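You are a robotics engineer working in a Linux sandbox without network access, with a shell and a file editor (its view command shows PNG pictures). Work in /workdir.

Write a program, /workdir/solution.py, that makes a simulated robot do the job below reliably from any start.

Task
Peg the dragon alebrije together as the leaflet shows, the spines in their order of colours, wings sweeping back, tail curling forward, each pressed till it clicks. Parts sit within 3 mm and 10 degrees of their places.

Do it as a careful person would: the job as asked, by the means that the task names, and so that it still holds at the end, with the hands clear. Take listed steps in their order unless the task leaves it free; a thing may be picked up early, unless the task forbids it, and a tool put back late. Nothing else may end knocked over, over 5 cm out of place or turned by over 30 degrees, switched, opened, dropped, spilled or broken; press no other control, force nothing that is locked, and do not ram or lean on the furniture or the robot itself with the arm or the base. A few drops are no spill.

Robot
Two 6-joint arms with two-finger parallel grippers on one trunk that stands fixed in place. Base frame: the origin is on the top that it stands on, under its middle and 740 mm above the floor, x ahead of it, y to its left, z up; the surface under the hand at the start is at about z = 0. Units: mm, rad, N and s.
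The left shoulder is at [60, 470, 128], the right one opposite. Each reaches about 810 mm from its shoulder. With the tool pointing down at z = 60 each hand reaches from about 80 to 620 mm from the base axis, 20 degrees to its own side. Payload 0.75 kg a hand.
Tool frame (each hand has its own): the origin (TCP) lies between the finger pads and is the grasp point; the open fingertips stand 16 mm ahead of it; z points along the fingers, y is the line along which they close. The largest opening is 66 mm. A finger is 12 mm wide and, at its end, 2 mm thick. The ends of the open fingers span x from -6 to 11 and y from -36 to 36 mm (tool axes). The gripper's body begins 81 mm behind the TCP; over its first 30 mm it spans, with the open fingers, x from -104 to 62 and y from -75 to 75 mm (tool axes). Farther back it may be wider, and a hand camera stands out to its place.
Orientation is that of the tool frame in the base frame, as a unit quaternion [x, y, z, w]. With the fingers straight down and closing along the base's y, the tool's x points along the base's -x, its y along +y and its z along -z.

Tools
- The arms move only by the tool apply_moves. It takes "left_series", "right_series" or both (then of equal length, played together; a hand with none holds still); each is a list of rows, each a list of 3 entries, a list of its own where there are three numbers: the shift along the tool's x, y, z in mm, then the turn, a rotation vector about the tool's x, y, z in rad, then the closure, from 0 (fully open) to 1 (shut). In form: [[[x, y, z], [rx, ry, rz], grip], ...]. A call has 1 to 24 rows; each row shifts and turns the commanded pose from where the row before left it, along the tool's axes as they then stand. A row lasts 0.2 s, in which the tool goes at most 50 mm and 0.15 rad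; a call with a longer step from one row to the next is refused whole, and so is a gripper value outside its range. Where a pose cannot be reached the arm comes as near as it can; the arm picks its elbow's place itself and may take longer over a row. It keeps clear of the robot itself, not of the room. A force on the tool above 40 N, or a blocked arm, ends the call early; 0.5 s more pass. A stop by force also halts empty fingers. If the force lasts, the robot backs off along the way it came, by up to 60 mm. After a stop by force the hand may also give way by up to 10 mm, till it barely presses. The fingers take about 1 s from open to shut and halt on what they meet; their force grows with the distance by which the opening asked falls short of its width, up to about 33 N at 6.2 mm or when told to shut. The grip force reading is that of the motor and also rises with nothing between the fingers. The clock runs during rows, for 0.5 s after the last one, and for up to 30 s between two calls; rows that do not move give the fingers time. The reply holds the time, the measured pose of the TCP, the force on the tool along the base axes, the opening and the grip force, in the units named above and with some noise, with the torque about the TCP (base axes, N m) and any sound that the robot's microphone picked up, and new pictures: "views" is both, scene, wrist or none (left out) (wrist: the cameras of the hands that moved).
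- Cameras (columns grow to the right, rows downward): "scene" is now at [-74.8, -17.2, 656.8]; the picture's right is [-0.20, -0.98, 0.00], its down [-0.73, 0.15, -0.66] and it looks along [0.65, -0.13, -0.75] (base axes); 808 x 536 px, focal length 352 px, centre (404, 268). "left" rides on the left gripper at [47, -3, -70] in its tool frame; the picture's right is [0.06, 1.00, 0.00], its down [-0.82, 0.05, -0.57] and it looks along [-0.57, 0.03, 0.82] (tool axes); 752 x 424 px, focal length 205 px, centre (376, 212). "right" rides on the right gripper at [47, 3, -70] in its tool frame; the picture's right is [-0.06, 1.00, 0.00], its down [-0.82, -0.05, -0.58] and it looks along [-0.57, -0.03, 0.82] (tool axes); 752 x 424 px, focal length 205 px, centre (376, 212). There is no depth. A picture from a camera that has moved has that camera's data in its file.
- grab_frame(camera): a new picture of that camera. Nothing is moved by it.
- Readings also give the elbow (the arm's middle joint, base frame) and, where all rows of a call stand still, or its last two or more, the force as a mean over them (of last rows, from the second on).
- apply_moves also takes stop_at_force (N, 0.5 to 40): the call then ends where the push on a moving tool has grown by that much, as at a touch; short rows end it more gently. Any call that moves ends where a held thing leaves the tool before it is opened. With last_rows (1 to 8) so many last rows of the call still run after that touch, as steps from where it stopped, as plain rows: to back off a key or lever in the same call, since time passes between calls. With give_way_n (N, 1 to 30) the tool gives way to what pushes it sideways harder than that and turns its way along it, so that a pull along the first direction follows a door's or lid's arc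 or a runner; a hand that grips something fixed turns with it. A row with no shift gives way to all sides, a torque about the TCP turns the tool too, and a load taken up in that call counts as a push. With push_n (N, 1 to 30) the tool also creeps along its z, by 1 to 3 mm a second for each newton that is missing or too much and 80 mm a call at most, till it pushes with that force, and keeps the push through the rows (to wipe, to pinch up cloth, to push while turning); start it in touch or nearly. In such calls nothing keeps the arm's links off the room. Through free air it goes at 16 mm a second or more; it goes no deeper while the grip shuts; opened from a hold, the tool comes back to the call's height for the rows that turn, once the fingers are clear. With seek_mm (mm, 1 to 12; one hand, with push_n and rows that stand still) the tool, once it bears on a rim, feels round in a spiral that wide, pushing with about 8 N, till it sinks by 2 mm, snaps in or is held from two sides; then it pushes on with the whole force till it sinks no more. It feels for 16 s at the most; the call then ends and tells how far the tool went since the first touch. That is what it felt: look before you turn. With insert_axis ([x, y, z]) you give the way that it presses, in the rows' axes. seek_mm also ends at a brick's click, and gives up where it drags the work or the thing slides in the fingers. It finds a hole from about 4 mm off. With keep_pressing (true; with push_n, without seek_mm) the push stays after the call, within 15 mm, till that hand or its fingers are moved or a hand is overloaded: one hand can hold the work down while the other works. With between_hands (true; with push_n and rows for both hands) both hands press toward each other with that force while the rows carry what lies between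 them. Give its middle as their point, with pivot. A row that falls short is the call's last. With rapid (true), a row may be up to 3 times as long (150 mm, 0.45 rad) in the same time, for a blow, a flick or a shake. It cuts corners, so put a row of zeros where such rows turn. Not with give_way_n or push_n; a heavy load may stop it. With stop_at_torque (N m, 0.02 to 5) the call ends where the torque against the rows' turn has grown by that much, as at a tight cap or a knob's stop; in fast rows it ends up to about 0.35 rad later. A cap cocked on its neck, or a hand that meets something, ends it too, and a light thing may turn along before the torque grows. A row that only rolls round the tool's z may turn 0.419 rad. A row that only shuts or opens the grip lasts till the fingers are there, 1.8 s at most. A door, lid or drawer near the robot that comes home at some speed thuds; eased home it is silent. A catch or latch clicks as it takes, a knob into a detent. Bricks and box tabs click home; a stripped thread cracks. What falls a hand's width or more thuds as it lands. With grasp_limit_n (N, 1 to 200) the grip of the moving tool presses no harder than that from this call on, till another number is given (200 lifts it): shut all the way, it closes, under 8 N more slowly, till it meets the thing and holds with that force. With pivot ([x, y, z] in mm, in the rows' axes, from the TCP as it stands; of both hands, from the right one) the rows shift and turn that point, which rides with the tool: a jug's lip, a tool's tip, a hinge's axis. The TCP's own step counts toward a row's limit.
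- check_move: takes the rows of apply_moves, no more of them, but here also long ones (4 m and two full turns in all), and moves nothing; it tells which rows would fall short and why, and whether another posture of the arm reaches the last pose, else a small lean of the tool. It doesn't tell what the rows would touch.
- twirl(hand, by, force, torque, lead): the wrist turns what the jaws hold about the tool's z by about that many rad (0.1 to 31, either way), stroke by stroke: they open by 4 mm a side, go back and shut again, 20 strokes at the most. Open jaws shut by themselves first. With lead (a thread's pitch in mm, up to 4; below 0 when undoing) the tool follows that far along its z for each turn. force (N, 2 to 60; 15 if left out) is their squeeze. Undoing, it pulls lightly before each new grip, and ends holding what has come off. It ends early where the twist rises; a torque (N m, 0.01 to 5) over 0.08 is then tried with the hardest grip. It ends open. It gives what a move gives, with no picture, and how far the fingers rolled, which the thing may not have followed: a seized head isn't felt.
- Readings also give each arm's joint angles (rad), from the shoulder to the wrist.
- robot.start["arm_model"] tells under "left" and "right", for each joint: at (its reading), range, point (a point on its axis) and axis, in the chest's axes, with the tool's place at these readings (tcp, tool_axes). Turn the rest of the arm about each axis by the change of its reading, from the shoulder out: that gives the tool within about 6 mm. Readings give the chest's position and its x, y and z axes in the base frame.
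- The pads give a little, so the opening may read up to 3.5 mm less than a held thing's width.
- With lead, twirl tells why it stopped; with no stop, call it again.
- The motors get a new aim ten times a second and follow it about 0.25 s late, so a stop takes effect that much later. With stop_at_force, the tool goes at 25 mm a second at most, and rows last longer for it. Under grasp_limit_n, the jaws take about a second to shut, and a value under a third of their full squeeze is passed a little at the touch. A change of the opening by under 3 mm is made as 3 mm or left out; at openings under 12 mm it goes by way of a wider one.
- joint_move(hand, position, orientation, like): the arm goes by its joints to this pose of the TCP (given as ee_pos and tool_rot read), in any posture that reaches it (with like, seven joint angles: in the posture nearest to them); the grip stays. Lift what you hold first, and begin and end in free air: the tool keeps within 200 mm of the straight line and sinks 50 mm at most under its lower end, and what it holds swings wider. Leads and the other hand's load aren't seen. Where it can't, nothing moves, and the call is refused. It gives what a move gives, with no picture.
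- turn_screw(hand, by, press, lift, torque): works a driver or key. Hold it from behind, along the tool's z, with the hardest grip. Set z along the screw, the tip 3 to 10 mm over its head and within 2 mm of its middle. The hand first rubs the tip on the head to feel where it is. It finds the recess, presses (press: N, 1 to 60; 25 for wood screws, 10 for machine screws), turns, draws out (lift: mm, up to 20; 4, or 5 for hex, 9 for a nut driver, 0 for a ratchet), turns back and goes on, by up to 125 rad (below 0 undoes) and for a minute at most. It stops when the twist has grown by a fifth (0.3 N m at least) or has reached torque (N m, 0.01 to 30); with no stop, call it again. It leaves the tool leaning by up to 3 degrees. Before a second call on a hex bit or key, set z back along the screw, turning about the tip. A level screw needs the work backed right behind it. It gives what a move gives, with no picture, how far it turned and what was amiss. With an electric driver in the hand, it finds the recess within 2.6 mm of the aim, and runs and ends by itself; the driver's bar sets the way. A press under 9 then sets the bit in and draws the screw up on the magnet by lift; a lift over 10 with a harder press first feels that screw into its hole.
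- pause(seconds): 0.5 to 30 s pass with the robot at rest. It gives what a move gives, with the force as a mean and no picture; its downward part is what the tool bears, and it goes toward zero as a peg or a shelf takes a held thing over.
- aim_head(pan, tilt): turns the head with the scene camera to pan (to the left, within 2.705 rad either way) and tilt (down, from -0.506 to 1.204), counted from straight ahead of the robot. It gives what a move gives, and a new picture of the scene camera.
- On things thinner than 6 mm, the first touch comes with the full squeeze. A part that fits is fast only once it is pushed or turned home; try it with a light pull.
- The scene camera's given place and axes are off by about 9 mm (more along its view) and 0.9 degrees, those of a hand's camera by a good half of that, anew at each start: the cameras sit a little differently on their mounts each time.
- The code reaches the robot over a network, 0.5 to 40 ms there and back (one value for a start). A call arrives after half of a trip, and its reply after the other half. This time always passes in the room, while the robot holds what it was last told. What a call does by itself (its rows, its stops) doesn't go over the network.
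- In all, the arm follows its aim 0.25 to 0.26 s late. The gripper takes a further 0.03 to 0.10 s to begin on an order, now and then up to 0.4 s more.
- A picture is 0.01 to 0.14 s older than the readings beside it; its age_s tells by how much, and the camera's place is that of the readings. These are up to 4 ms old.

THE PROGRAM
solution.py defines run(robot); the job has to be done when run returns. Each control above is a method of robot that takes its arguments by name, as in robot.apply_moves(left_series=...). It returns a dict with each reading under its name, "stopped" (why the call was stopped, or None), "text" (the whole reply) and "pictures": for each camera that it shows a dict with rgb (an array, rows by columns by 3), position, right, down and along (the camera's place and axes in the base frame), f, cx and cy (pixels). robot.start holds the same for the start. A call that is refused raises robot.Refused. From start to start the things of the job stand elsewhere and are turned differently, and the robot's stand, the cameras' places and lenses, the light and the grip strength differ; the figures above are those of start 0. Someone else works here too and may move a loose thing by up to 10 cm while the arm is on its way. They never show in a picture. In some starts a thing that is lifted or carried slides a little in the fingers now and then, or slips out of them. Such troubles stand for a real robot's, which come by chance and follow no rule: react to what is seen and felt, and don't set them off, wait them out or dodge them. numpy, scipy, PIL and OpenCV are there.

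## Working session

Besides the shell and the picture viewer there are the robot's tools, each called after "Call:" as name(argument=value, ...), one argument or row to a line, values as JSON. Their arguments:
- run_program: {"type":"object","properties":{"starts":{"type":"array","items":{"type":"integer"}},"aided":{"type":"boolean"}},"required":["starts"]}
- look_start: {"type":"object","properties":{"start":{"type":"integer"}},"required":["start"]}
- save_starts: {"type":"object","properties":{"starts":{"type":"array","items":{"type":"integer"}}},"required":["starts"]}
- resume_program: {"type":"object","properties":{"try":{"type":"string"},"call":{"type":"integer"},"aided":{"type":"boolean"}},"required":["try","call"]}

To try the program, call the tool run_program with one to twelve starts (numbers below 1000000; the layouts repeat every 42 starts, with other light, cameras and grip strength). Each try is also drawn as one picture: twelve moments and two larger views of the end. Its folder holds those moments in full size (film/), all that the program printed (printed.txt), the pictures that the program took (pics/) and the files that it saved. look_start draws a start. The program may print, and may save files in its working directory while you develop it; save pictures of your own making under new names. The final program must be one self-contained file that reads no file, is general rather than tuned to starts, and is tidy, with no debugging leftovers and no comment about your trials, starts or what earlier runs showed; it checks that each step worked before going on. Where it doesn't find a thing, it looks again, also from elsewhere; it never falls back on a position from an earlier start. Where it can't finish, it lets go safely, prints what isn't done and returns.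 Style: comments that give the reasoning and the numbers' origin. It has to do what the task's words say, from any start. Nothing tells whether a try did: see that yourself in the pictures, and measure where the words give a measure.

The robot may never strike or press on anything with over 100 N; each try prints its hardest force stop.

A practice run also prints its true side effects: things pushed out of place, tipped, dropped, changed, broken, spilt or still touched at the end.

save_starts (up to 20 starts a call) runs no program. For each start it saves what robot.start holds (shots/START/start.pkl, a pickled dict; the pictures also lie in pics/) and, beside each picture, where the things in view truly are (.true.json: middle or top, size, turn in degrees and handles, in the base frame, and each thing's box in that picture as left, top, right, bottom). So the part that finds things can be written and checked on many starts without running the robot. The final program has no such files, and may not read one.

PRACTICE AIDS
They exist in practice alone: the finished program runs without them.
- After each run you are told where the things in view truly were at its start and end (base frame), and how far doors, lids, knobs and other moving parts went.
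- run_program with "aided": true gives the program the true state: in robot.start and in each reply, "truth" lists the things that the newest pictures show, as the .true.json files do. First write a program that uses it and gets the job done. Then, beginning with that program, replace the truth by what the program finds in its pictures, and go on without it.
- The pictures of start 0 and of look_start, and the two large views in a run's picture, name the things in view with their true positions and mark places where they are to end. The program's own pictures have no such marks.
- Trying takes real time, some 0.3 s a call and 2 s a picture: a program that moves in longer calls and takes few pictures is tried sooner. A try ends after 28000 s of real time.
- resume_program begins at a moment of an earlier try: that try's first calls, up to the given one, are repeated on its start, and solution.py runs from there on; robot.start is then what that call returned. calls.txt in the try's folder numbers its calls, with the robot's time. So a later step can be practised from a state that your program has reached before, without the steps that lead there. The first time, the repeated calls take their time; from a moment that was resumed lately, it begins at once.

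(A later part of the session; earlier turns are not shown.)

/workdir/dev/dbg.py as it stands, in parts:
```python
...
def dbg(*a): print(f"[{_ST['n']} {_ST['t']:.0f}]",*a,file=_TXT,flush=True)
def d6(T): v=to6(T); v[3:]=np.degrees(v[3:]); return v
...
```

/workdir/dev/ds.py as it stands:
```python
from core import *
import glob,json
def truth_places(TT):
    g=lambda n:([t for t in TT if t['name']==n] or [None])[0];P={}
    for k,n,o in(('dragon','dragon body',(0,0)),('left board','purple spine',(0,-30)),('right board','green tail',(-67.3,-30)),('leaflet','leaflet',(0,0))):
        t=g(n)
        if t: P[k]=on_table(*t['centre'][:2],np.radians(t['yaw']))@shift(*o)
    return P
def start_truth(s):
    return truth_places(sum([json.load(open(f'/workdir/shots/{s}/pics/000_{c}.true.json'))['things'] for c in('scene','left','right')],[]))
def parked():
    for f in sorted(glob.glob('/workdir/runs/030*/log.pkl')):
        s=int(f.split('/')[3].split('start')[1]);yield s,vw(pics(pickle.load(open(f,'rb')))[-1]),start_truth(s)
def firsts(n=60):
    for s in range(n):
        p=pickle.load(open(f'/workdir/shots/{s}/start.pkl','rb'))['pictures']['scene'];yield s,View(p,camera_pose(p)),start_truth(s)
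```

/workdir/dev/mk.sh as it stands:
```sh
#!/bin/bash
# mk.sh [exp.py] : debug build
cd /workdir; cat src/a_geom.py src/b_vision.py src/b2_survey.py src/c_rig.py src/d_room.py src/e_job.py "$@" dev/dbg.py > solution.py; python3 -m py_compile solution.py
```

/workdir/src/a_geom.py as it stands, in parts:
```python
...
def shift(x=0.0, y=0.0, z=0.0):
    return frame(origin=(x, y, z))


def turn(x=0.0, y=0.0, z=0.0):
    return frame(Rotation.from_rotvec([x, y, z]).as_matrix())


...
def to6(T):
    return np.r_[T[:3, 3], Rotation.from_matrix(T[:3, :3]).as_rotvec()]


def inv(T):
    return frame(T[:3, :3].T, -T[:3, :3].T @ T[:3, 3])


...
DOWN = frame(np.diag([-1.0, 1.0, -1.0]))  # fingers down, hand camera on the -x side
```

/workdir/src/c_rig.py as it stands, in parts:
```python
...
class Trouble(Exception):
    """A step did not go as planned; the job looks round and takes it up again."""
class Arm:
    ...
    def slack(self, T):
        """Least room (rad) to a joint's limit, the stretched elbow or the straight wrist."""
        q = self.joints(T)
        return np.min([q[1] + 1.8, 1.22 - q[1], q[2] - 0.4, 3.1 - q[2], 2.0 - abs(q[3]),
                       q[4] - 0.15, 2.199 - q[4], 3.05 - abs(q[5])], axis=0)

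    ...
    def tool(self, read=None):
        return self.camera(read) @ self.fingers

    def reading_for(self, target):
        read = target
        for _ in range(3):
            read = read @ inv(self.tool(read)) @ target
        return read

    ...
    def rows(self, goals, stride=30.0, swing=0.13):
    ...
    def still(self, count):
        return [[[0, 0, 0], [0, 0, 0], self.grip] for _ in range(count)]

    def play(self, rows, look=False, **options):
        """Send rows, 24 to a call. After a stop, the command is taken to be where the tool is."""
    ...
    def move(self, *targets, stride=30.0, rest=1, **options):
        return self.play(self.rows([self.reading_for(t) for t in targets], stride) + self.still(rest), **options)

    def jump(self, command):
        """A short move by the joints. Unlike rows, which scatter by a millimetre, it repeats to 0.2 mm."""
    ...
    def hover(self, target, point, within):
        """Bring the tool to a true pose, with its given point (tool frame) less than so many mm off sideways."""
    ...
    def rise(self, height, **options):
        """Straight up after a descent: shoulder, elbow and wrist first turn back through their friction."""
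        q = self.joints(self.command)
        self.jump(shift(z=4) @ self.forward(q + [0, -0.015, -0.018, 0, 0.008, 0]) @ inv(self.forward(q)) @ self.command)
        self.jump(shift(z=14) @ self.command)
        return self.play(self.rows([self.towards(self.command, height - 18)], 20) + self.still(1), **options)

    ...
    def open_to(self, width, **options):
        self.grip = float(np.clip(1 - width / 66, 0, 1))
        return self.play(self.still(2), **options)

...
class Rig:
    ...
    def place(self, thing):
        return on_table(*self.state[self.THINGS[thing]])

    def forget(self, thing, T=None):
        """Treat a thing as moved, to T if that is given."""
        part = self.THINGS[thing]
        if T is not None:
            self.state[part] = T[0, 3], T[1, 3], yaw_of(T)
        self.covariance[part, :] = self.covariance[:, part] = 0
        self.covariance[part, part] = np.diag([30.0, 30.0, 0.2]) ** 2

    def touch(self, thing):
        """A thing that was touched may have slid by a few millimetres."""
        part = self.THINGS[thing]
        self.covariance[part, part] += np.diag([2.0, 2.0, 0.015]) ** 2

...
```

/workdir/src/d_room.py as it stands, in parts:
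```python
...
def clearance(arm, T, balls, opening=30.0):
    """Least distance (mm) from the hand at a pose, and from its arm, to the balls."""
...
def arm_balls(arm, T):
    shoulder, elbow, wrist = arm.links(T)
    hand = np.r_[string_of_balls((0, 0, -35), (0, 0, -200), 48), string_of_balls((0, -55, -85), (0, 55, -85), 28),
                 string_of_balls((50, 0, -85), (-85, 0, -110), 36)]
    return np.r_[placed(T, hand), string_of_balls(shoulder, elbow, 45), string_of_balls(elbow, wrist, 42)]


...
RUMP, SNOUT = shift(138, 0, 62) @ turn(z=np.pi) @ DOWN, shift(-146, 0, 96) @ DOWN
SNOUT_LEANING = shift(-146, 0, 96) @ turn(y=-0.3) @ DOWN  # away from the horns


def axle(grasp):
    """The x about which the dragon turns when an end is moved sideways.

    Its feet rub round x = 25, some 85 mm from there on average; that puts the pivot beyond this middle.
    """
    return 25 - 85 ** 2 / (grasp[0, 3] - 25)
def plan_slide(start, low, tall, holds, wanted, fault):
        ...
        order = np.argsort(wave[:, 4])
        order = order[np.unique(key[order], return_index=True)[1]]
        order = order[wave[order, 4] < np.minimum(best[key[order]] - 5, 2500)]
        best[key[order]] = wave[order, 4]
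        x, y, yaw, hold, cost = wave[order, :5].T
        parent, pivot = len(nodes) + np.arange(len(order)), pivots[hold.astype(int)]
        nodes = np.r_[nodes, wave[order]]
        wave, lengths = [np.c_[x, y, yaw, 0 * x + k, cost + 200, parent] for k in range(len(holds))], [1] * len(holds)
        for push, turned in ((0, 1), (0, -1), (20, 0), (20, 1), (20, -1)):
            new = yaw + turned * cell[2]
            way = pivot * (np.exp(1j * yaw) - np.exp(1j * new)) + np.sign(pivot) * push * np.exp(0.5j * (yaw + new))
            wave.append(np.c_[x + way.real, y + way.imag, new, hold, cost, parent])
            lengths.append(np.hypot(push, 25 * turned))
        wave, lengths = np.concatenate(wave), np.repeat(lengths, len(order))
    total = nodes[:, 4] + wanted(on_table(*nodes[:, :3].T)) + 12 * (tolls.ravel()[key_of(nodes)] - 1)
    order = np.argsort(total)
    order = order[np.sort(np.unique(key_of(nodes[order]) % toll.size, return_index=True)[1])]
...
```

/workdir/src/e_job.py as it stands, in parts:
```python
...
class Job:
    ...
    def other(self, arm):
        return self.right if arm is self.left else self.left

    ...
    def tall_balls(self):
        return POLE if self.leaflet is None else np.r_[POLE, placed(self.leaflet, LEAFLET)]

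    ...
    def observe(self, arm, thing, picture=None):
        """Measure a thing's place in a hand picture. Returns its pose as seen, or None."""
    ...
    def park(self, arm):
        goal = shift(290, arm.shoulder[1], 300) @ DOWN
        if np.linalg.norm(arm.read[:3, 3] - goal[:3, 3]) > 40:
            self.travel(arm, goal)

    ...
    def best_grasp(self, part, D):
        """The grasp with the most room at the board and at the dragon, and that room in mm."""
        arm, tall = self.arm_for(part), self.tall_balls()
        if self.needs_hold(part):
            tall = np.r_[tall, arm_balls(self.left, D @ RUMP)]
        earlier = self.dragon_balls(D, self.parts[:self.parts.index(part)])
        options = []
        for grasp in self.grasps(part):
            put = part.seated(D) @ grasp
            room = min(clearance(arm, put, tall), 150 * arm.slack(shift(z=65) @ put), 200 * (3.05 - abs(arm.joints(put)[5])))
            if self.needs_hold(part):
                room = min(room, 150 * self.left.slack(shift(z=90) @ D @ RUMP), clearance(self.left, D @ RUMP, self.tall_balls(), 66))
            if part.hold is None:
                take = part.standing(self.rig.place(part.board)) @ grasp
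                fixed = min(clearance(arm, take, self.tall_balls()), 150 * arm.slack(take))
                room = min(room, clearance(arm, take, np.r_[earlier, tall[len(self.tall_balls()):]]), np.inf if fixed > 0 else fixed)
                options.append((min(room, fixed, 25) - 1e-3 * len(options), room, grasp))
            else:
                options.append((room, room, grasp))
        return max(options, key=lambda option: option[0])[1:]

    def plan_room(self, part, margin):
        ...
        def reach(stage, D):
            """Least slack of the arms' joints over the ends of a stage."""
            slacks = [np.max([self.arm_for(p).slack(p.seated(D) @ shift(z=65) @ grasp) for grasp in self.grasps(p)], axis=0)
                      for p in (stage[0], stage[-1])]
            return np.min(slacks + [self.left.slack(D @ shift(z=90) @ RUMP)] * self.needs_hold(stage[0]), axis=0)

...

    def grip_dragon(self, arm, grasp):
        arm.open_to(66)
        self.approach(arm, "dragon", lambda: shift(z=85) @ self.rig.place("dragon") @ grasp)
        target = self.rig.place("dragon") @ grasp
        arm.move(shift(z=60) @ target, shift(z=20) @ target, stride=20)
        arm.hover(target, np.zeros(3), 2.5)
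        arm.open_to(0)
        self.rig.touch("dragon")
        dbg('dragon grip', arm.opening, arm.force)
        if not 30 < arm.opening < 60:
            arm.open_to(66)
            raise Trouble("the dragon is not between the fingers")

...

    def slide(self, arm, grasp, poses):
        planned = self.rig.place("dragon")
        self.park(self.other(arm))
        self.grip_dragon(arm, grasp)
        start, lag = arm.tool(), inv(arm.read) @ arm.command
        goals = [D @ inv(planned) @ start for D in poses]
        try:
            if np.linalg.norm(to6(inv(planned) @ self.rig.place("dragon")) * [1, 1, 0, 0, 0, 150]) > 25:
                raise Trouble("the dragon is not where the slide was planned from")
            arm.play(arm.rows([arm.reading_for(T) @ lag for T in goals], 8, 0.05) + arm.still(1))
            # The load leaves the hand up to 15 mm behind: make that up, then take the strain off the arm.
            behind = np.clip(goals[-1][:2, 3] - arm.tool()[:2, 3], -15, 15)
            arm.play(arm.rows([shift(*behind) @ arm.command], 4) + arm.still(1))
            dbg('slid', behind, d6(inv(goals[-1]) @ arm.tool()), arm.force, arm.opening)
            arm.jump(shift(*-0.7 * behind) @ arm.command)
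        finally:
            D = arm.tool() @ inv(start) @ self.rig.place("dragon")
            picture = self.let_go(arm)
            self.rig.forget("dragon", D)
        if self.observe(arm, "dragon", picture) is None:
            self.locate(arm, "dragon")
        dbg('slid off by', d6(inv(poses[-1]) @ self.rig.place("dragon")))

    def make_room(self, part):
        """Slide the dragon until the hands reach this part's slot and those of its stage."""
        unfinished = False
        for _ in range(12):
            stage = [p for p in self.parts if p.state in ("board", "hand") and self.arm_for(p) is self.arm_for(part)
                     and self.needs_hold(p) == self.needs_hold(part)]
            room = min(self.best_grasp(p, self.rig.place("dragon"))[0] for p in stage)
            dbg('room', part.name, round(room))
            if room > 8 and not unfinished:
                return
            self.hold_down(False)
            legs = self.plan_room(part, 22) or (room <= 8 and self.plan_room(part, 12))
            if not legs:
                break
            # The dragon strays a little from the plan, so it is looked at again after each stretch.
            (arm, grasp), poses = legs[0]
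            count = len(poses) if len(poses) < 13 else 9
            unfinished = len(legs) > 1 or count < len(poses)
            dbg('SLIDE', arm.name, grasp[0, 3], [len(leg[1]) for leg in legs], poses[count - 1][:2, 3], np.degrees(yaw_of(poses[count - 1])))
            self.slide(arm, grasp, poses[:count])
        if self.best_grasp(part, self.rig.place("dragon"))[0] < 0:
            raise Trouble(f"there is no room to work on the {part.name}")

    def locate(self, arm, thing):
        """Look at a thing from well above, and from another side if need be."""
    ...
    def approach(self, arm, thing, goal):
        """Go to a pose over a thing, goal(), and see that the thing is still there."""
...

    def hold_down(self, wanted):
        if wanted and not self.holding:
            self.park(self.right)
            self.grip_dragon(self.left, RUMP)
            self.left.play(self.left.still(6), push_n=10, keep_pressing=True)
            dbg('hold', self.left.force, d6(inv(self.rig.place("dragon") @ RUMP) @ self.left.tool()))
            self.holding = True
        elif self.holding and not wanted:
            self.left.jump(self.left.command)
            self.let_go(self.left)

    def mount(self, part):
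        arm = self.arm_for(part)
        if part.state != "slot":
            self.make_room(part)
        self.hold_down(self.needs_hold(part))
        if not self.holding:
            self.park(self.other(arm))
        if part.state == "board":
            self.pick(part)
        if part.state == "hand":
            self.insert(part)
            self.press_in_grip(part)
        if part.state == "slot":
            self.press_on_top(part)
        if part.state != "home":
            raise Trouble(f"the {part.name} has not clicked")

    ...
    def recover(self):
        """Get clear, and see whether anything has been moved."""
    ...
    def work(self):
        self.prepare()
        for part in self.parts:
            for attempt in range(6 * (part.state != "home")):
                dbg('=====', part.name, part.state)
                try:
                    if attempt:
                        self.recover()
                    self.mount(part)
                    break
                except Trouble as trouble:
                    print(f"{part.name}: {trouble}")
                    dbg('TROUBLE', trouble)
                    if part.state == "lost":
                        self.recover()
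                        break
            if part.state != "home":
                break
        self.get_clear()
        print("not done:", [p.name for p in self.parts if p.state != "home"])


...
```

View /workdir/tmp/m.png

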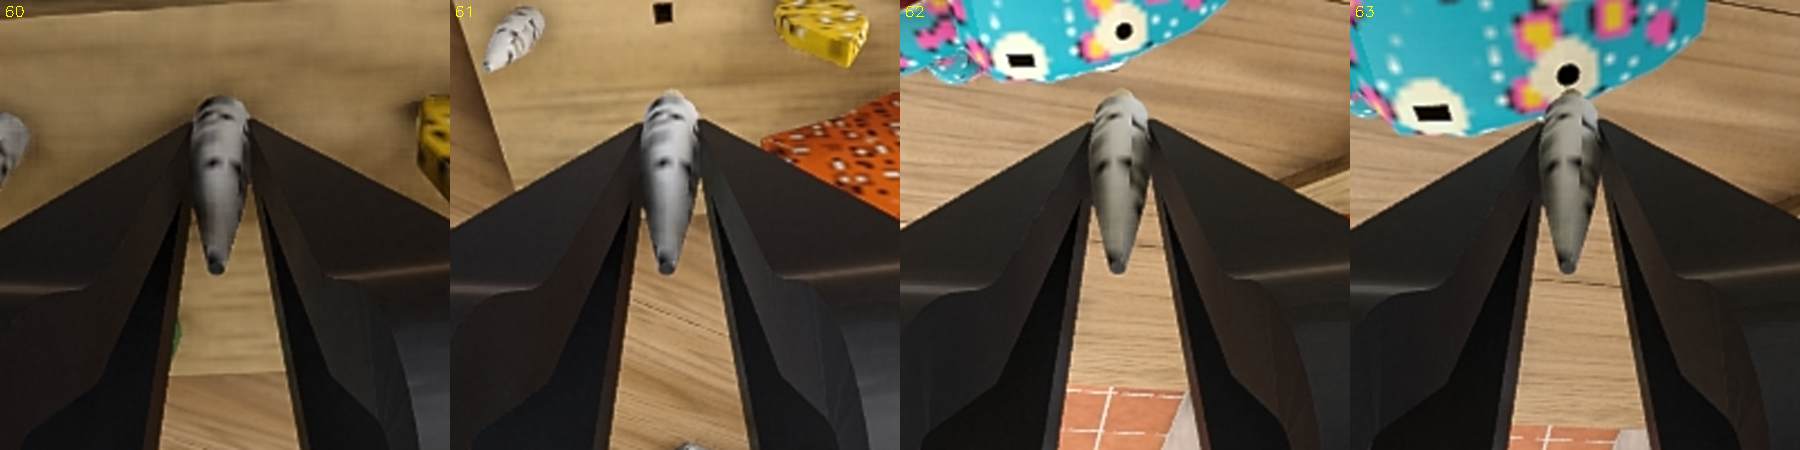

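```bash
cd /workdir; python3 - <<'E'
s=open('src/d_room.py').read()
s=s.replace('''SNOUT_LEANING = shift(-146, 0, 96) @ turn(y=-0.3) @ DOWN  # away from the horns
''','''SNOUT_LEANING = shift(-146, 0, 96) @ turn(y=-0.3) @ DOWN  # away from the horns
BACK = shift(136, 0, 94) @ turn(z=np.pi) @ DOWN  # the fingertips on top of the rump, beside the tail's slot


def fork(grasp):
    """The opening for an end, 3 mm under its width. Shut fingers would squeeze the taper out like a pip."""
    return 45 if grasp[0, 3] > 0 else 40
''')
s=s.replace("for push, turned in ((0, 1), (0, -1), (20, 0), (20, 1), (20, -1)):","for push, turned in ((3, 1), (3, -1), (20, 0), (20, 1), (20, -1)):  # some push keeps the end in the fork")
open('src/d_room.py','w').write(s)
s=open('src/e_job.py').read()
s=s.replace("arm_balls(self.left, D @ RUMP)]","arm_balls(self.left, D @ BACK)]")
s=s.replace("150 * self.left.slack(shift(z=90) @ D @ RUMP), clearance(self.left, D @ RUMP, self.tall_balls(), 66))","150 * self.left.slack(shift(z=60) @ D @ BACK), clearance(self.left, D @ BACK, self.tall_balls()))")
s=s.replace("self.left.slack(D @ shift(z=90) @ RUMP)","self.left.slack(D @ shift(z=60) @ BACK)")
a=s.index("    def grip_dragon");b=s.index("    def make_room")
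s=s[:a]+'''    def slide(self, arm, grasp, poses):
        planned = self.rig.place("dragon")
        self.park(self.other(arm))
        arm.open_to(66)
        self.approach(arm, "dragon", lambda: shift(z=85) @ self.rig.place("dragon") @ grasp)
        if np.linalg.norm(to6(inv(planned) @ self.rig.place("dragon")) * [1, 1, 0, 0, 0, 150]) > 25:
            raise Trouble("the dragon is not where the slide was planned from")
        target = self.rig.place("dragon") @ grasp
        arm.move(shift(z=60) @ target, shift(z=20) @ target, stride=20)
        arm.hover(target, np.zeros(3), 2.5)
        arm.open_to(fork(grasp))
        dbg('dragon grip', arm.opening, arm.force)
        start, lag = arm.tool(), inv(arm.read) @ arm.command
        goals = [D @ inv(planned) @ start for D in poses]
        try:
            arm.play(arm.rows([arm.reading_for(T) @ lag for T in goals], 8, 0.05) + arm.still(1))
            # The load leaves the hand up to 15 mm behind: make that up, then take the strain off the arm.
            behind = np.clip(goals[-1][:2, 3] - arm.tool()[:2, 3], -15, 15)
            arm.play(arm.rows([shift(*behind) @ arm.command], 4) + arm.still(1))
            dbg('slid', behind, d6(inv(goals[-1]) @ arm.tool()), arm.force, arm.opening)
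            arm.jump(shift(*-0.7 * behind) @ arm.command)
        finally:
            self.rig.forget("dragon", arm.tool() @ inv(start) @ self.rig.place("dragon"))
            arm.open_to(66)
            picture = arm.rise(100, look=True)["pictures"][arm.name]
        if self.observe(arm, "dragon", picture) is None:
            self.locate(arm, "dragon")
        dbg('slid off by', d6(inv(poses[-1]) @ self.rig.place("dragon")))

'''+s[b:]
a=s.index("    def hold_down");b=s.index("    def mount")
s=s[:a]+'''    def hold_down(self, wanted):
        """Begin or end pressing the rump onto the table with the left fingertips."""
        arm = self.left
        if wanted and not self.holding:
            self.park(self.right)
            arm.open_to(16)
            self.approach(arm, "dragon", lambda: shift(z=60) @ self.rig.place("dragon") @ BACK)
            arm.move(shift(z=25) @ self.rig.place("dragon") @ BACK)
            arm.hover(shift(z=8) @ self.rig.place("dragon") @ BACK, np.zeros(3), 2)
            self.holding = True
            arm.play(arm.still(6), push_n=12, keep_pressing=True)
            self.rig.touch("dragon")
            dbg('hold', arm.force, d6(inv(self.rig.place("dragon") @ BACK) @ arm.tool()))
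            if np.linalg.norm((arm.tool() - self.rig.place("dragon") @ BACK)[:3, 3]) > 9:
                raise Trouble("the left hand has missed the rump")
        elif self.holding and not wanted:
            self.holding = False
            self.rig.touch("dragon")
            arm.jump(arm.command)
            arm.rise(60)

'''+s[b:]
s=s.replace('''            for attempt in range(6 * (part.state != "home")):
                dbg('=====', part.name, part.state)
                try:
                    if attempt:
                        self.recover()
                    self.mount(part)
                    break
''','''            for attempt in range(6):
                dbg('=====', part.name, part.state)
                try:
                    if attempt:
                        self.recover()
                    if part.state != "home":
                        self.mount(part)
                    break
''')
open('src/e_job.py','w').write(s)
E
grep -n "let_go\|grip_dragon" src/*.py; dev/mk.sh
cat dev/pl.sh; timeout 550 bash dev/pl.sh 2>&1 | tail -45 | cut -c1-150
```

```text
cd /workdir/dev;(OMP_NUM_THREADS=1 timeout 560 python3 pl1.py 'range(0,42,2)' > ../tmp/a.txt 2>&1 &  OMP_NUM_THREADS=1 timeout 560 python3 pl1.py 'range(1,42,2)' > ../tmp/b.txt 2>&1; wait); cat ../tmp/a.txt ../tmp/b.txt | head -c 5500
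0 (364,-81,84) | rS9(336,35,39) r24 | r28 | lR11(165,-103,39) r65 4s
2 (203,-167,176) | rR7(299,-159,139) rS12(160,7,94) r38 | r28 | lR6(167,-112,94) r54 6s
4 (240,33,144) | r63 | rS6(187,21,99) lR7(177,-116,54) r28 | r55 5s
6 (296,48,103) | r22 | r28 | lR8(306,-83,133) r62 2s
8 (276,-155,-14) | rR8(193,-124,46) rS10(310,20,31) r25 | r28 | lR8(195,-67,16) r47 6s
10 (292,-106,74) | rS9(310,37,89) r23 | r28 | lR8(313,-124,119) r36 4s
12 (299,32,95) | r40 | r16 | lR7(304,-46,147) r31 2s
14 (305,-84,157) | rS10(240,-12,157) r27 | r18 | r32 3s
16 (251,11,-160) | r41 | rR3(267,3,-138) lS3(229,-51,-160) rS2(227,-69,-175) r23 | r28 6s
18 (259,49,155) | r78 | lR9(310,33,88) lR10(294,-68,162) r24 | r56 4s
20 (252,-147,-18) | rR9(182,-106,49) rS4(213,-41,19) r28 | r23 | lR1(195,-52,12) r25 6s
22 (238,2,-116) | rR3(243,30,-138) r29 | lS10(181,-93,-153) rR4(235,-56,-176) r26 | r23 7s
24 (220,-120,123) | rS6(148,-18,93) r28 | r24 | lR5(145,-118,78) r64 4s
26 (273,-23,-109) | rR4(299,54,-132) r35 | lS9(188,-93,-154) rR4(262,-58,176) r24 | r23 6s
28 (280,-55,136) | rS5(208,14,136) r55 | r21 | lR3(248,-31,151) r37 4s
30 (252,-58,-87) | rR6(254,48,-132) r30 | lS5(178,-9,-94) FAIL7 FAIL8 FAIL9 lS4(205,-48,-124) rR4(201,-25,-154) r-73 | r10 20s
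32 (324,-4,-117) | rR5(317,24,-154) r68 | lS10(187,-99,-147) rR4(240,-59,-177) r28 | r24 7s
34 (249,49,-129) | r49 | lS9(201,-82,-151) rR3(221,-59,-174) r28 | r21 4s
36 (239,-75,-4) | rR6(213,-52,41) rS2(236,-16,26) r44 | r28 | lR7(128,-100,56) r42 7s
38 (314,95,-161) | r41 | lS10(172,58,132) lR8(269,-51,169) r28 | r30 4s
40 (232,41,147) | r72 | rS3(171,64,125) r28 | lR9(194,-25,57) lR5(141,-89,42) r24 5s
1 (179,27,-81) | rR7(186,96,-28) lS6(261,31,9) r49 | r28 | lR9(168,-24,61) lR5(127,-114,69) r50 9s
3 (241,-11,-166) | r29 | rR2(250,-18,-151) lS5(186,-73,-158) rS1(185,-82,-166) rR4(264,-59,172) r28 | r26 8s
5 (291,-23,79) | rS3(302,36,79) r55 | r26 | lR7(301,-104,124) r23 4s
7 (298,-7,69) | rS3(322,48,76) r52 | r21 | lR11(233,-152,61) r63 5s
9 (219,-46,51) | rS2(236,-6,36) r47 | r25 | lR7(142,-107,59) r57 4s
11 (252,61,158) | r84 | lR9(308,48,91) lR12(209,-121,53) r24 | r41 4s
13 (276,20,-145) | r39 | lS11(179,-97,-152) rR6(257,-53,170) r28 | r18 4s
15 (174,-52,106) | rS3(164,8,114) r27 | r28 | lR6(205,-105,114) r41 4s
17 (304,37,-134) | r35 | lS7(214,-74,-149) rR3(218,-56,-171) r28 | r18 5s
19 (272,45,23) | r36 | lR10(133,-89,60) r28 | r28 2s
21 (228,88,-131) | r34 | lS9(166,-39,-108) lS6(194,-86,-153) rR3(230,-58,-176) r25 | r23 6s
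23 (261,-41,36) | rS3(291,-8,28) r39 | r28 | lR8(166,-106,44) r62 5s
25 (282,15,154) | r43 | rS7(150,70,132) r28 | lR7(239,-39,147) r24 5s
27 (280,-50,-102) | rR10(246,71,-27) lR4(239,93,3) rS4(261,64,33) r34 | r28 | lR12(131,-106,55) r48 8s
29 (223,-2,128) | r33 | r28 | lR3(234,-29,150) r29 2s
31 (236,-104,50) | rS8(272,-9,28) r46 | r28 | lR6(184,-64,13) r63 4s
33 (203,-15,66) | r46 | rS1(205,7,58) r26 | lR7(131,-113,58) r37 4s
35 (251,52,-47) | rR2(224,82,-40) r59 | lR3(224,100,-17) lS8(278,40,43) lR9(150,-86,50) r28 | r26 7s
37 (276,-98,-127) | lS4(239,-96,-97) rR9(239,-43,-164) lR6(277,-14,151) rS3(220,10,136) r51 | r18 | lR3(261,-36,151) r41 10s
39 (241,-72,-158) | rR8(286,-36,142) rS4(220,10,135) r48 | r21 | lR3(259,-37,150) r44 6s
41 (221,-112,-69) | rR10(149,75,-69) r73 | lS10(217,-75,-144) rR8(270,-30,156) r26 | r49 6s
```

```bash
cd /workdir/dev; cat pl1.py
```

```text
from ds import *
import ds,core,sys
core.dbg=lambda *a:None
class Fake:
    Refused=KeyError
    def __init__(s,k): s.start=pickle.load(open(f'/workdir/shots/{k}/start.pkl','rb'))
def setup(s):
    r=Fake(s);j=Job(r);P=start_truth(s)
    for k in Rig.THINGS: j.rig.forget(k,P[k])
    p=r.start['pictures']['scene'];v=View(p,camera_pose(p))
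    j.leaflet=P['leaflet']@shift(0,-97) if 'leaflet' in P else search(v,leaflet_template(Cues(v)),on_table(450,0,-np.pi/2),280,1.0)[1]
    return j
def dry(j):
    fm=lambda D:f'({D[0,3]:.0f},{D[1,3]:.0f},{np.degrees(yaw_of(D)):.0f})'
    o=[fm(j.rig.place('dragon'))]
    def slide(arm,grasp,poses): j.rig.forget('dragon',poses[-1]);o.append(f"{arm.name[0]}{'R' if grasp is RUMP else 'S'}{len(poses)}{fm(poses[-1])}")
    j.slide=slide
    for i,p in enumerate(j.parts):
        if i in(0,7,11): o.append('|');rooms=[]
        try: j.make_room(p)
        except Trouble as t: o.append(f'FAIL{i}')
        g=j.best_grasp(p,j.rig.place('dragon'))
        fixed=clearance(j.arm_for(p),p.standing(j.rig.place(p.board))@g[1],j.tall_balls())
        if fixed<15: o.append(f'tight{i}:{fixed:.0f}')
        rooms.append(g[0]);p.state='home'
        if i in(6,10,13): o.append(f'r{min(rooms):.0f}')
    return ' '.join(o)
if __name__=='__main__':
  for s in eval(sys.argv[1]):
    t0=time.time();print(s,dry(setup(s)),f'{time.time()-t0:.0f}s',flush=True)
```

Call:
run_program(
  starts=[0,8,13,16,27,37],
  aided=true,
)

```text
start 0: the program ran to its end; ended at 923 s after 665 calls; force stops 0; side effects: none; picture: runs/036_start0/film.png
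truly, at the start (base frame, mm): dragon body middle [364.0, -81.0, 62.0], turned 84.0 degrees; red spine middle [256.0, 303.0, 28.0], turned -65.0 degrees; orange spine middle [212.0, 256.0, 31.0], turned -65.0 degrees; yellow spine middle [298.0, 213.0, 34.0], turned -65.0 degrees; green spine middle [254.0, 165.0, 35.0], turned -65.0 degrees; blue spine middle [191.0, 301.0, 34.0], turned -65.0 degrees; purple spine middle [277.0, 258.0, 31.0], turned -65.0 degrees; pink spine middle [233.0, 210.0, 28.0], turned -65.0 degrees; white horn middle [274.0, -416.0, 34.0], turned -75.0 degrees; yellow ear middle [247.0, -319.0, 39.0], turned -75.0 degrees; orange wing middle [295.0, -340.0, 56.0], turned -75.0 degrees; white horn middle [287.0, -464.0, 34.0], turned -75.0 degrees; yellow ear middle [261.0, -367.0, 39.0], turned -75.0 degrees; orange wing middle [333.0, -329.0, 56.0], turned -75.0 degrees; green tail middle [348.0, -439.0, 63.0], turned -75.0 degrees; wing drying board middle [301.0, -382.0, 9.0], turned -75.0 degrees
truly, at the end (base frame, mm): dragon body middle [189.0, -99.0, 62.0], turned 44.0 degrees; red spine middle [162.0, -125.0, 96.0], turned 44.0 degrees; orange spine middle [180.0, -108.0, 101.0], turned 44.0 degrees; yellow spine middle [197.0, -91.0, 104.0], turned 44.0 degrees; green spine middle [215.0, -74.0, 105.0], turned 44.0 degrees; blue spine middle [232.0, -57.0, 103.0], turned 44.0 degrees; purple spine middle [250.0, -40.0, 99.0], turned 44.0 degrees; pink spine middle [267.0, -23.0, 94.0], turned 44.0 degrees; white horn middle [92.0, -174.0, 137.0], turned 37.0 degrees; yellow ear middle [114.0, -145.0, 145.0], turned 44.0 degrees; orange wing middle [221.0, -109.0, 125.0], turned 44.0 degrees; white horn middle [111.0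, -194.0, 137.0], turned 41.0 degrees; yellow ear middle [142.0, -173.0, 145.0], turned 45.0 degrees; orange wing middle [180.0, -67.0, 125.0], turned 44.0 degrees; green tail middle [300.0, 9.0, 124.0], turned 44.0 degrees; wing drying board middle [304.0, -380.0, 9.0], turned -75.0 degrees
red spine: the right arm was stopped (stopped in row 24 (right hand): the held thing left the tool; the commanded pose is now the measured one)
red spine: the right arm was stopped (stopped in row 5 (right hand): the held thing left the tool; the commanded pose is now the measured one)
ear: the robot refused a move (it found no way there; nothing moved)
ear: the left arm was stopped (stopped (left hand): the held thing left the tool; the commanded pose is now the measured one)
not done: []

start 8: the program ran to its end; ended at 252 s after 114 calls; force stops 0; side effects: none; picture: runs/036_start8/film.png
truly, at the start (base frame, mm): dragon body middle [276.0, -155.0, 62.0], turned -14.0 degrees; red spine middle [255.0, 257.0, 28.0], turned -93.0 degrees; orange spine middle [194.0, 235.0, 31.0], turned -93.0 degrees; yellow spine middle [250.0, 157.0, 34.0], turned -93.0 degrees; green spine middle [189.0, 135.0, 35.0], turned -93.0 degrees; blue spine middle [196.0, 285.0, 34.0], turned -93.0 degrees; purple spine middle [252.0, 207.0, 31.0], turned -93.0 degrees; pink spine middle [191.0, 185.0, 28.0], turned -93.0 degrees; white horn middle [374.0, -435.0, 34.0], turned -55.0 degrees; yellow ear middle [316.0, -353.0, 39.0], turned -55.0 degrees; orange wing middle [368.0, -356.0, 56.0], turned -55.0 degrees; white horn middle [403.0, -476.0, 34.0], turned -55.0 degrees; yellow ear middle [345.0, -394.0, 39.0], turned -55.0 degrees; orange wing middle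 [400.0, -333.0, 56.0], turned -55.0 degrees; green tail middle [451.0, -432.0, 63.0], turned -55.0 degrees; wing drying board middle [388.0, -394.0, 9.0], turned -55.0 degrees
truly, at the end (base frame, mm): dragon body middle [249.0, -131.0, 62.0], turned 40.0 degrees; red spine middle [255.0, 257.0, 28.0], turned -93.0 degrees; orange spine middle [194.0, 235.0, 31.0], turned -93.0 degrees; yellow spine middle [250.0, 157.0, 34.0], turned -93.0 degrees; green spine middle [189.0, 135.0, 35.0], turned -93.0 degrees; blue spine middle [196.0, 285.0, 34.0], turned -93.0 degrees; purple spine middle [252.0, 207.0, 31.0], turned -93.0 degrees; pink spine middle [191.0, 185.0, 28.0], turned -93.0 degrees; white horn middle [374.0, -435.0, 34.0], turned -55.0 degrees; yellow ear middle [316.0, -353.0, 39.0], turned -55.0 degrees; orange wing middle [368.0, -356.0, 56.0], turned -55.0 degrees; white horn middle [403.0, -476.0, 34.0], turned -55.0 degrees; yellow ear middle [345.0, -394.0, 39.0], turned -55.0 degrees; orange wing middle [400.0, -333.0, 56.0], turned -55.0 degrees; green tail middle [451.0, -432.0, 63.0], turned -55.0 degrees; wing drying board middle [388.0, -394.0, 9.0], turned -55.0 degrees
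red spine: the right arm was stopped (stopped in row 7 (right hand): the held thing left the tool; the commanded pose is now the measured one)
red spine: the right arm was stopped (stopped in row 7 (right hand): the held thing left the tool; the commanded pose is now the measured one)
red spine: the right arm was stopped (stopped in row 4 (right hand): the held thing left the tool; the commanded pose is now the measured one)
red spine: the right arm was stopped (stopped in row 5 (right hand): the held thing left the tool; the commanded pose is now the measured one)
red spine: the right arm was stopped (stopped in row 4 (right hand): the held thing left the tool; the commanded pose is now the measured one)
red spine: the right arm was stopped (stopped in row 5 (right hand): the held thing left the tool; the commanded pose is now the measured one)
not done: ['red spine', 'orange spine', 'yellow spine', 'green spine', 'blue spine', 'purple spine', 'pink spine', 'horn', 'horn', 'ear', 'ear', 'tail', 'wing', 'wing']

start 13: the program ran to its end; ended at 838 s after 575 calls; force stops 0; side effects: none; picture: runs/036_start13/film.png
truly, at the start (base frame, mm): dragon body middle [276.0, 20.0, 62.0], turned -145.0 degrees; red spine middle [371.0, 367.0, 28.0], turned -104.0 degrees; orange spine middle [306.0, 357.0, 31.0], turned -104.0 degrees; yellow spine middle [347.0, 270.0, 34.0], turned -104.0 degrees; green spine middle [283.0, 260.0, 35.0], turned -104.0 degrees; blue spine middle [318.0, 406.0, 34.0], turned -104.0 degrees; purple spine middle [359.0, 318.0, 31.0], turned -104.0 degrees; pink spine middle [294.0, 308.0, 28.0], turned -104.0 degrees; white horn middle [229.0, -349.0, 34.0], turned -55.0 degrees; yellow ear middle [172.0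, -267.0, 39.0], turned -55.0 degrees; orange wing middle [223.0, -271.0, 56.0], turned -55.0 degrees; white horn middle [257.0, -390.0, 34.0], turned -55.0 degrees; yellow ear middle [201.0, -308.0, 39.0], turned -55.0 degrees; orange wing middle [256.0, -248.0, 56.0], turned -55.0 degrees; green tail middle [306.0, -347.0, 63.0], turned -55.0 degrees; spine drying board middle [330.0, 326.0, 9.0], turned -104.0 degrees
truly, at the end (base frame, mm): dragon body middle [258.0, -68.0, 62.0], turned 168.0 degrees; red spine middle [295.0, -76.0, 96.0], turned 168.0 degrees; orange spine middle [271.0, -71.0, 101.0], turned 168.0 degrees; yellow spine middle [247.0, -66.0, 104.0], turned 168.0 degrees; green spine middle [223.0, -61.0, 105.0], turned 168.0 degrees; blue spine middle [199.0, -56.0, 103.0], turned 168.0 degrees; purple spine middle [175.0, -51.0, 99.0], turned 168.0 degrees; pink spine middle [151.0, -46.0, 94.0], turned 167.0 degrees; white horn middle [375.0, -106.0, 137.0], turned 163.0 degrees; yellow ear middle [338.0, -105.0, 145.0], turned 168.0 degrees; orange wing middle [248.0, -37.0, 125.0], turned 168.0 degrees; white horn middle [380.0, -80.0, 137.0], turned 166.0 degrees; yellow ear middle [346.0, -66.0, 145.0], turned 168.0 degrees; orange wing middle [236.0, -93.0, 125.0], turned 168.0 degrees; green tail middle [107.0, -37.0, 124.0], turned 168.0 degrees; spine drying board middle [332.0, 324.0, 9.0], turned -104.0 degrees
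horn: the left arm was stopped (stopped in row 12 (left hand): the held thing left the tool; the commanded pose is now the measured one)
horn: the right arm was stopped (stopped in row 20 (right hand): the held thing left the tool; the commanded pose is now the measured one)
not done: []

start 16: the program ran to its end; ended at 548 s after 335 calls; force stops 0; side effects: none; picture: runs/036_start16/film.png
truly, at the start (base frame, mm): dragon body middle [251.0, 11.0, 62.0], turned -160.0 degrees; red spine middle [291.0, 376.0, 28.0], turned -66.0 degrees; orange spine middle [246.0, 328.0, 31.0], turned -66.0 degrees; yellow spine middle [332.0, 285.0, 34.0], turned -66.0 degrees; green spine middle [287.0, 237.0, 35.0], turned -66.0 degrees; blue spine middle [226.0, 374.0, 34.0], turned -66.0 degrees; purple spine middle [311.0, 330.0, 31.0], turned -66.0 degrees; pink spine middle [267.0, 283.0, 28.0], turned -66.0 degrees; white horn middle [320.0, -391.0, 34.0], turned -111.0 degrees; yellow ear middle [356.0, -298.0, 39.0], turned -111.0 degrees; orange wing middle [382.0, -342.0, 56.0], turned -111.0 degrees; white horn middle [303.0, -438.0, 34.0], turned -111.0 degrees; yellow ear middle [338.0, -345.0, 39.0], turned -111.0 degrees; orange wing middle [419.0, -356.0, 56.0], turned -111.0 degrees; green tail middle [366.0, -454.0, 63.0], turned -111.0 degrees; leaflet middle [556.0, 3.0, 133.0], turned -85.0 degrees
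truly, at the end (base frame, mm): dragon body middle [204.0, -113.0, 62.0], turned -130.0 degrees; red spine middle [228.0, -84.0, 96.0], turned -130.0 degrees; orange spine middle [212.0, -103.0, 101.0], turned -130.0 degrees; yellow spine middle [196.0, -122.0, 104.0], turned -130.0 degrees; green spine middle [180.0, -141.0, 105.0], turned -130.0 degrees; blue spine middle [165.0, -160.0, 103.0], turned -130.0 degrees; purple spine middle [149.0, -178.0, 99.0], turned -130.0 degrees; pink spine middle [133.0, -197.0, 94.0], turned -130.0 degrees; white horn middle [320.0, -391.0, 34.0], turned -111.0 degrees; yellow ear middle [356.0, -298.0, 39.0], turned -111.0 degrees; orange wing middle [382.0, -342.0, 56.0], turned -111.0 degrees; white horn middle [303.0, -438.0, 34.0], turned -111.0 degrees; yellow ear middle [338.0, -345.0, 39.0], turned -111.0 degrees; orange wing middle [419.0, -356.0, 56.0], turned -111.0 degrees; green tail middle [366.0, -454.0, 63.0], turned -111.0 degrees; wing drying board middle [362.0, -380.0, 9.0], turned -111.0 degrees
horn: the right arm was stopped (stopped in row 4 (right hand): the held thing left the tool; the commanded pose is now the measured one)
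horn: the left arm was stopped (stopped in row 7 (left hand): the held thing left the tool; the commanded pose is now the measured one)
horn: the left arm was stopped (stopped in row 5 (left hand): the held thing left the tool; the commanded pose is now the measured one)
horn: the left arm was stopped (stopped in row 14 (left hand): the held thing left the tool; the commanded pose is now the measured one)
horn: the left arm was stopped (stopped in row 16 (left hand): the held thing left the tool; the commanded pose is now the measured one)
horn: the left arm was stopped (stopped in row 9 (left hand): the held thing left the tool; the commanded pose is now the measured one)
not done: ['horn', 'horn', 'ear', 'ear', 'tail', 'wing', 'wing']

start 27: the program ran to its end; ended at 243 s after 106 calls; force stops 0; side effects: none; picture: runs/036_start27/film.png
truly, at the start (base frame, mm): dragon body middle [280.0, -50.0, 62.0], turned -102.0 degrees; red spine middle [300.0, 339.0, 28.0], turned -118.0 degrees; orange spine middle [235.0, 344.0, 31.0], turned -118.0 degrees; yellow spine middle [253.0, 250.0, 34.0], turned -118.0 degrees; green spine middle [189.0, 256.0, 35.0], turned -118.0 degrees; blue spine middle [259.0, 389.0, 34.0], turned -118.0 degrees; purple spine middle [277.0, 294.0, 31.0], turned -118.0 degrees; pink spine middle [212.0, 300.0, 28.0], turned -118.0 degrees; white horn middle [302.0, -434.0, 34.0], turned -58.0 degrees; yellow ear middle [249.0, -349.0, 39.0], turned -58.0 degrees; orange wing middle [300.0, -355.0, 56.0], turned -58.0 degrees; white horn middle [329.0, -476.0, 34.0], turned -58.0 degrees; yellow ear middle [276.0, -391.0, 39.0], turned -58.0 degrees; orange wing middle [334.0, -334.0, 56.0], turned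 -58.0 degrees; green tail middle [380.0, -435.0, 63.0], turned -58.0 degrees; leaflet middle [589.0, -48.0, 133.0], turned -75.0 degrees
truly, at the end (base frame, mm): dragon body middle [254.0, 99.0, 62.0], turned -44.0 degrees; red spine middle [300.0, 339.0, 28.0], turned -118.0 degrees; orange spine middle [235.0, 344.0, 31.0], turned -118.0 degrees; yellow spine middle [253.0, 250.0, 34.0], turned -118.0 degrees; green spine middle [189.0, 256.0, 35.0], turned -118.0 degrees; blue spine middle [259.0, 389.0, 34.0], turned -118.0 degrees; purple spine middle [277.0, 294.0, 31.0], turned -118.0 degrees; pink spine middle [212.0, 300.0, 28.0], turned -118.0 degrees; white horn middle [302.0, -434.0, 34.0], turned -58.0 degrees; yellow ear middle [249.0, -349.0, 39.0], turned -58.0 degrees; orange wing middle [300.0, -355.0, 56.0], turned -58.0 degrees; white horn middle [329.0, -476.0, 34.0], turned -58.0 degrees; yellow ear middle [276.0, -391.0, 39.0], turned -58.0 degrees; orange wing middle [334.0, -334.0, 56.0], turned -58.0 degrees; green tail middle [380.0, -435.0, 63.0], turned -58.0 degrees; wing drying board middle [319.0, -394.0, 9.0], turned -58.0 degrees
red spine: the right arm was stopped (stopped in row 5 (right hand): the held thing left the tool; the commanded pose is now the measured one)
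red spine: the right arm was stopped (stopped in row 6 (right hand): the held thing left the tool; the commanded pose is now the measured one)
red spine: the right arm was stopped (stopped in row 9 (right hand): the held thing left the tool; the commanded pose is now the measured one)
red spine: the right arm was stopped (stopped in row 9 (right hand): the held thing left the tool; the commanded pose is now the measured one)
red spine: the right arm was stopped (stopped in row 4 (right hand): the held thing left the tool; the commanded pose is now the measured one)
red spine: the right arm was stopped (stopped in row 3 (right hand): the held thing left the tool; the commanded pose is now the measured one)
not done: ['red spine', 'orange spine', 'yellow spine', 'green spine', 'blue spine', 'purple spine', 'pink spine', 'horn', 'horn', 'ear', 'ear', 'tail', 'wing', 'wing']

start 37: the program ran to its end; ended at 196 s after 72 calls; force stops 0; side effects: none; picture: runs/036_start37/film.png
truly, at the start (base frame, mm): dragon body middle [276.0, -98.0, 62.0], turned -127.0 degrees; red spine middle [276.0, 280.0, 28.0], turned -53.0 degrees; orange spine middle [243.0, 224.0, 31.0], turned -53.0 degrees; yellow spine middle [336.0, 200.0, 34.0], turned -53.0 degrees; green spine middle [303.0, 144.0, 35.0], turned -53.0 degrees; blue spine middle [213.0, 264.0, 34.0], turned -53.0 degrees; purple spine middle [306.0, 240.0, 31.0], turned -53.0 degrees; pink spine middle [273.0, 184.0, 28.0], turned -53.0 degrees; white horn middle [328.0, -444.0, 34.0], turned -79.0 degrees; yellow ear middle [309.0, -346.0, 39.0], turned -79.0 degrees; orange wing middle [354.0, -370.0, 56.0], turned -79.0 degrees; white horn middle [338.0, -493.0, 34.0], turned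 -79.0 degrees; yellow ear middle [319.0, -395.0, 39.0], turned -79.0 degrees; orange wing middle [394.0, -362.0, 56.0], turned -79.0 degrees; green tail middle [400.0, -473.0, 63.0], turned -79.0 degrees; wing drying board middle [358.0, -413.0, 9.0], turned -79.0 degrees
truly, at the end (base frame, mm): dragon body middle [276.0, -98.0, 62.0], turned -127.0 degrees; red spine middle [276.0, 280.0, 28.0], turned -53.0 degrees; orange spine middle [243.0, 224.0, 31.0], turned -53.0 degrees; yellow spine middle [336.0, 200.0, 34.0], turned -53.0 degrees; green spine middle [303.0, 144.0, 35.0], turned -53.0 degrees; blue spine middle [213.0, 264.0, 34.0], turned -53.0 degrees; purple spine middle [306.0, 240.0, 31.0], turned -53.0 degrees; pink spine middle [273.0, 184.0, 28.0], turned -53.0 degrees; white horn middle [328.0, -444.0, 34.0], turned -79.0 degrees; yellow ear middle [309.0, -346.0, 39.0], turned -79.0 degrees; orange wing middle [354.0, -370.0, 56.0], turned -79.0 degrees; white horn middle [338.0, -493.0, 34.0], turned -79.0 degrees; yellow ear middle [319.0, -395.0, 39.0], turned -79.0 degrees; orange wing middle [394.0, -362.0, 56.0], turned -79.0 degrees; green tail middle [400.0, -473.0, 63.0], turned -79.0 degrees; wing drying board middle [358.0, -413.0, 9.0], turned -79.0 degrees
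red spine: something is in the left hand's way
red spine: something is in the left hand's way
red spine: something is in the left hand's way
red spine: something is in the left hand's way
red spine: something is in the left hand's way
red spine: something is in the left hand's way
not done: ['red spine', 'orange spine', 'yellow spine', 'green spine', 'blue spine', 'purple spine', 'pink spine', 'horn', 'horn', 'ear', 'ear', 'tail', 'wing', 'wing']
```

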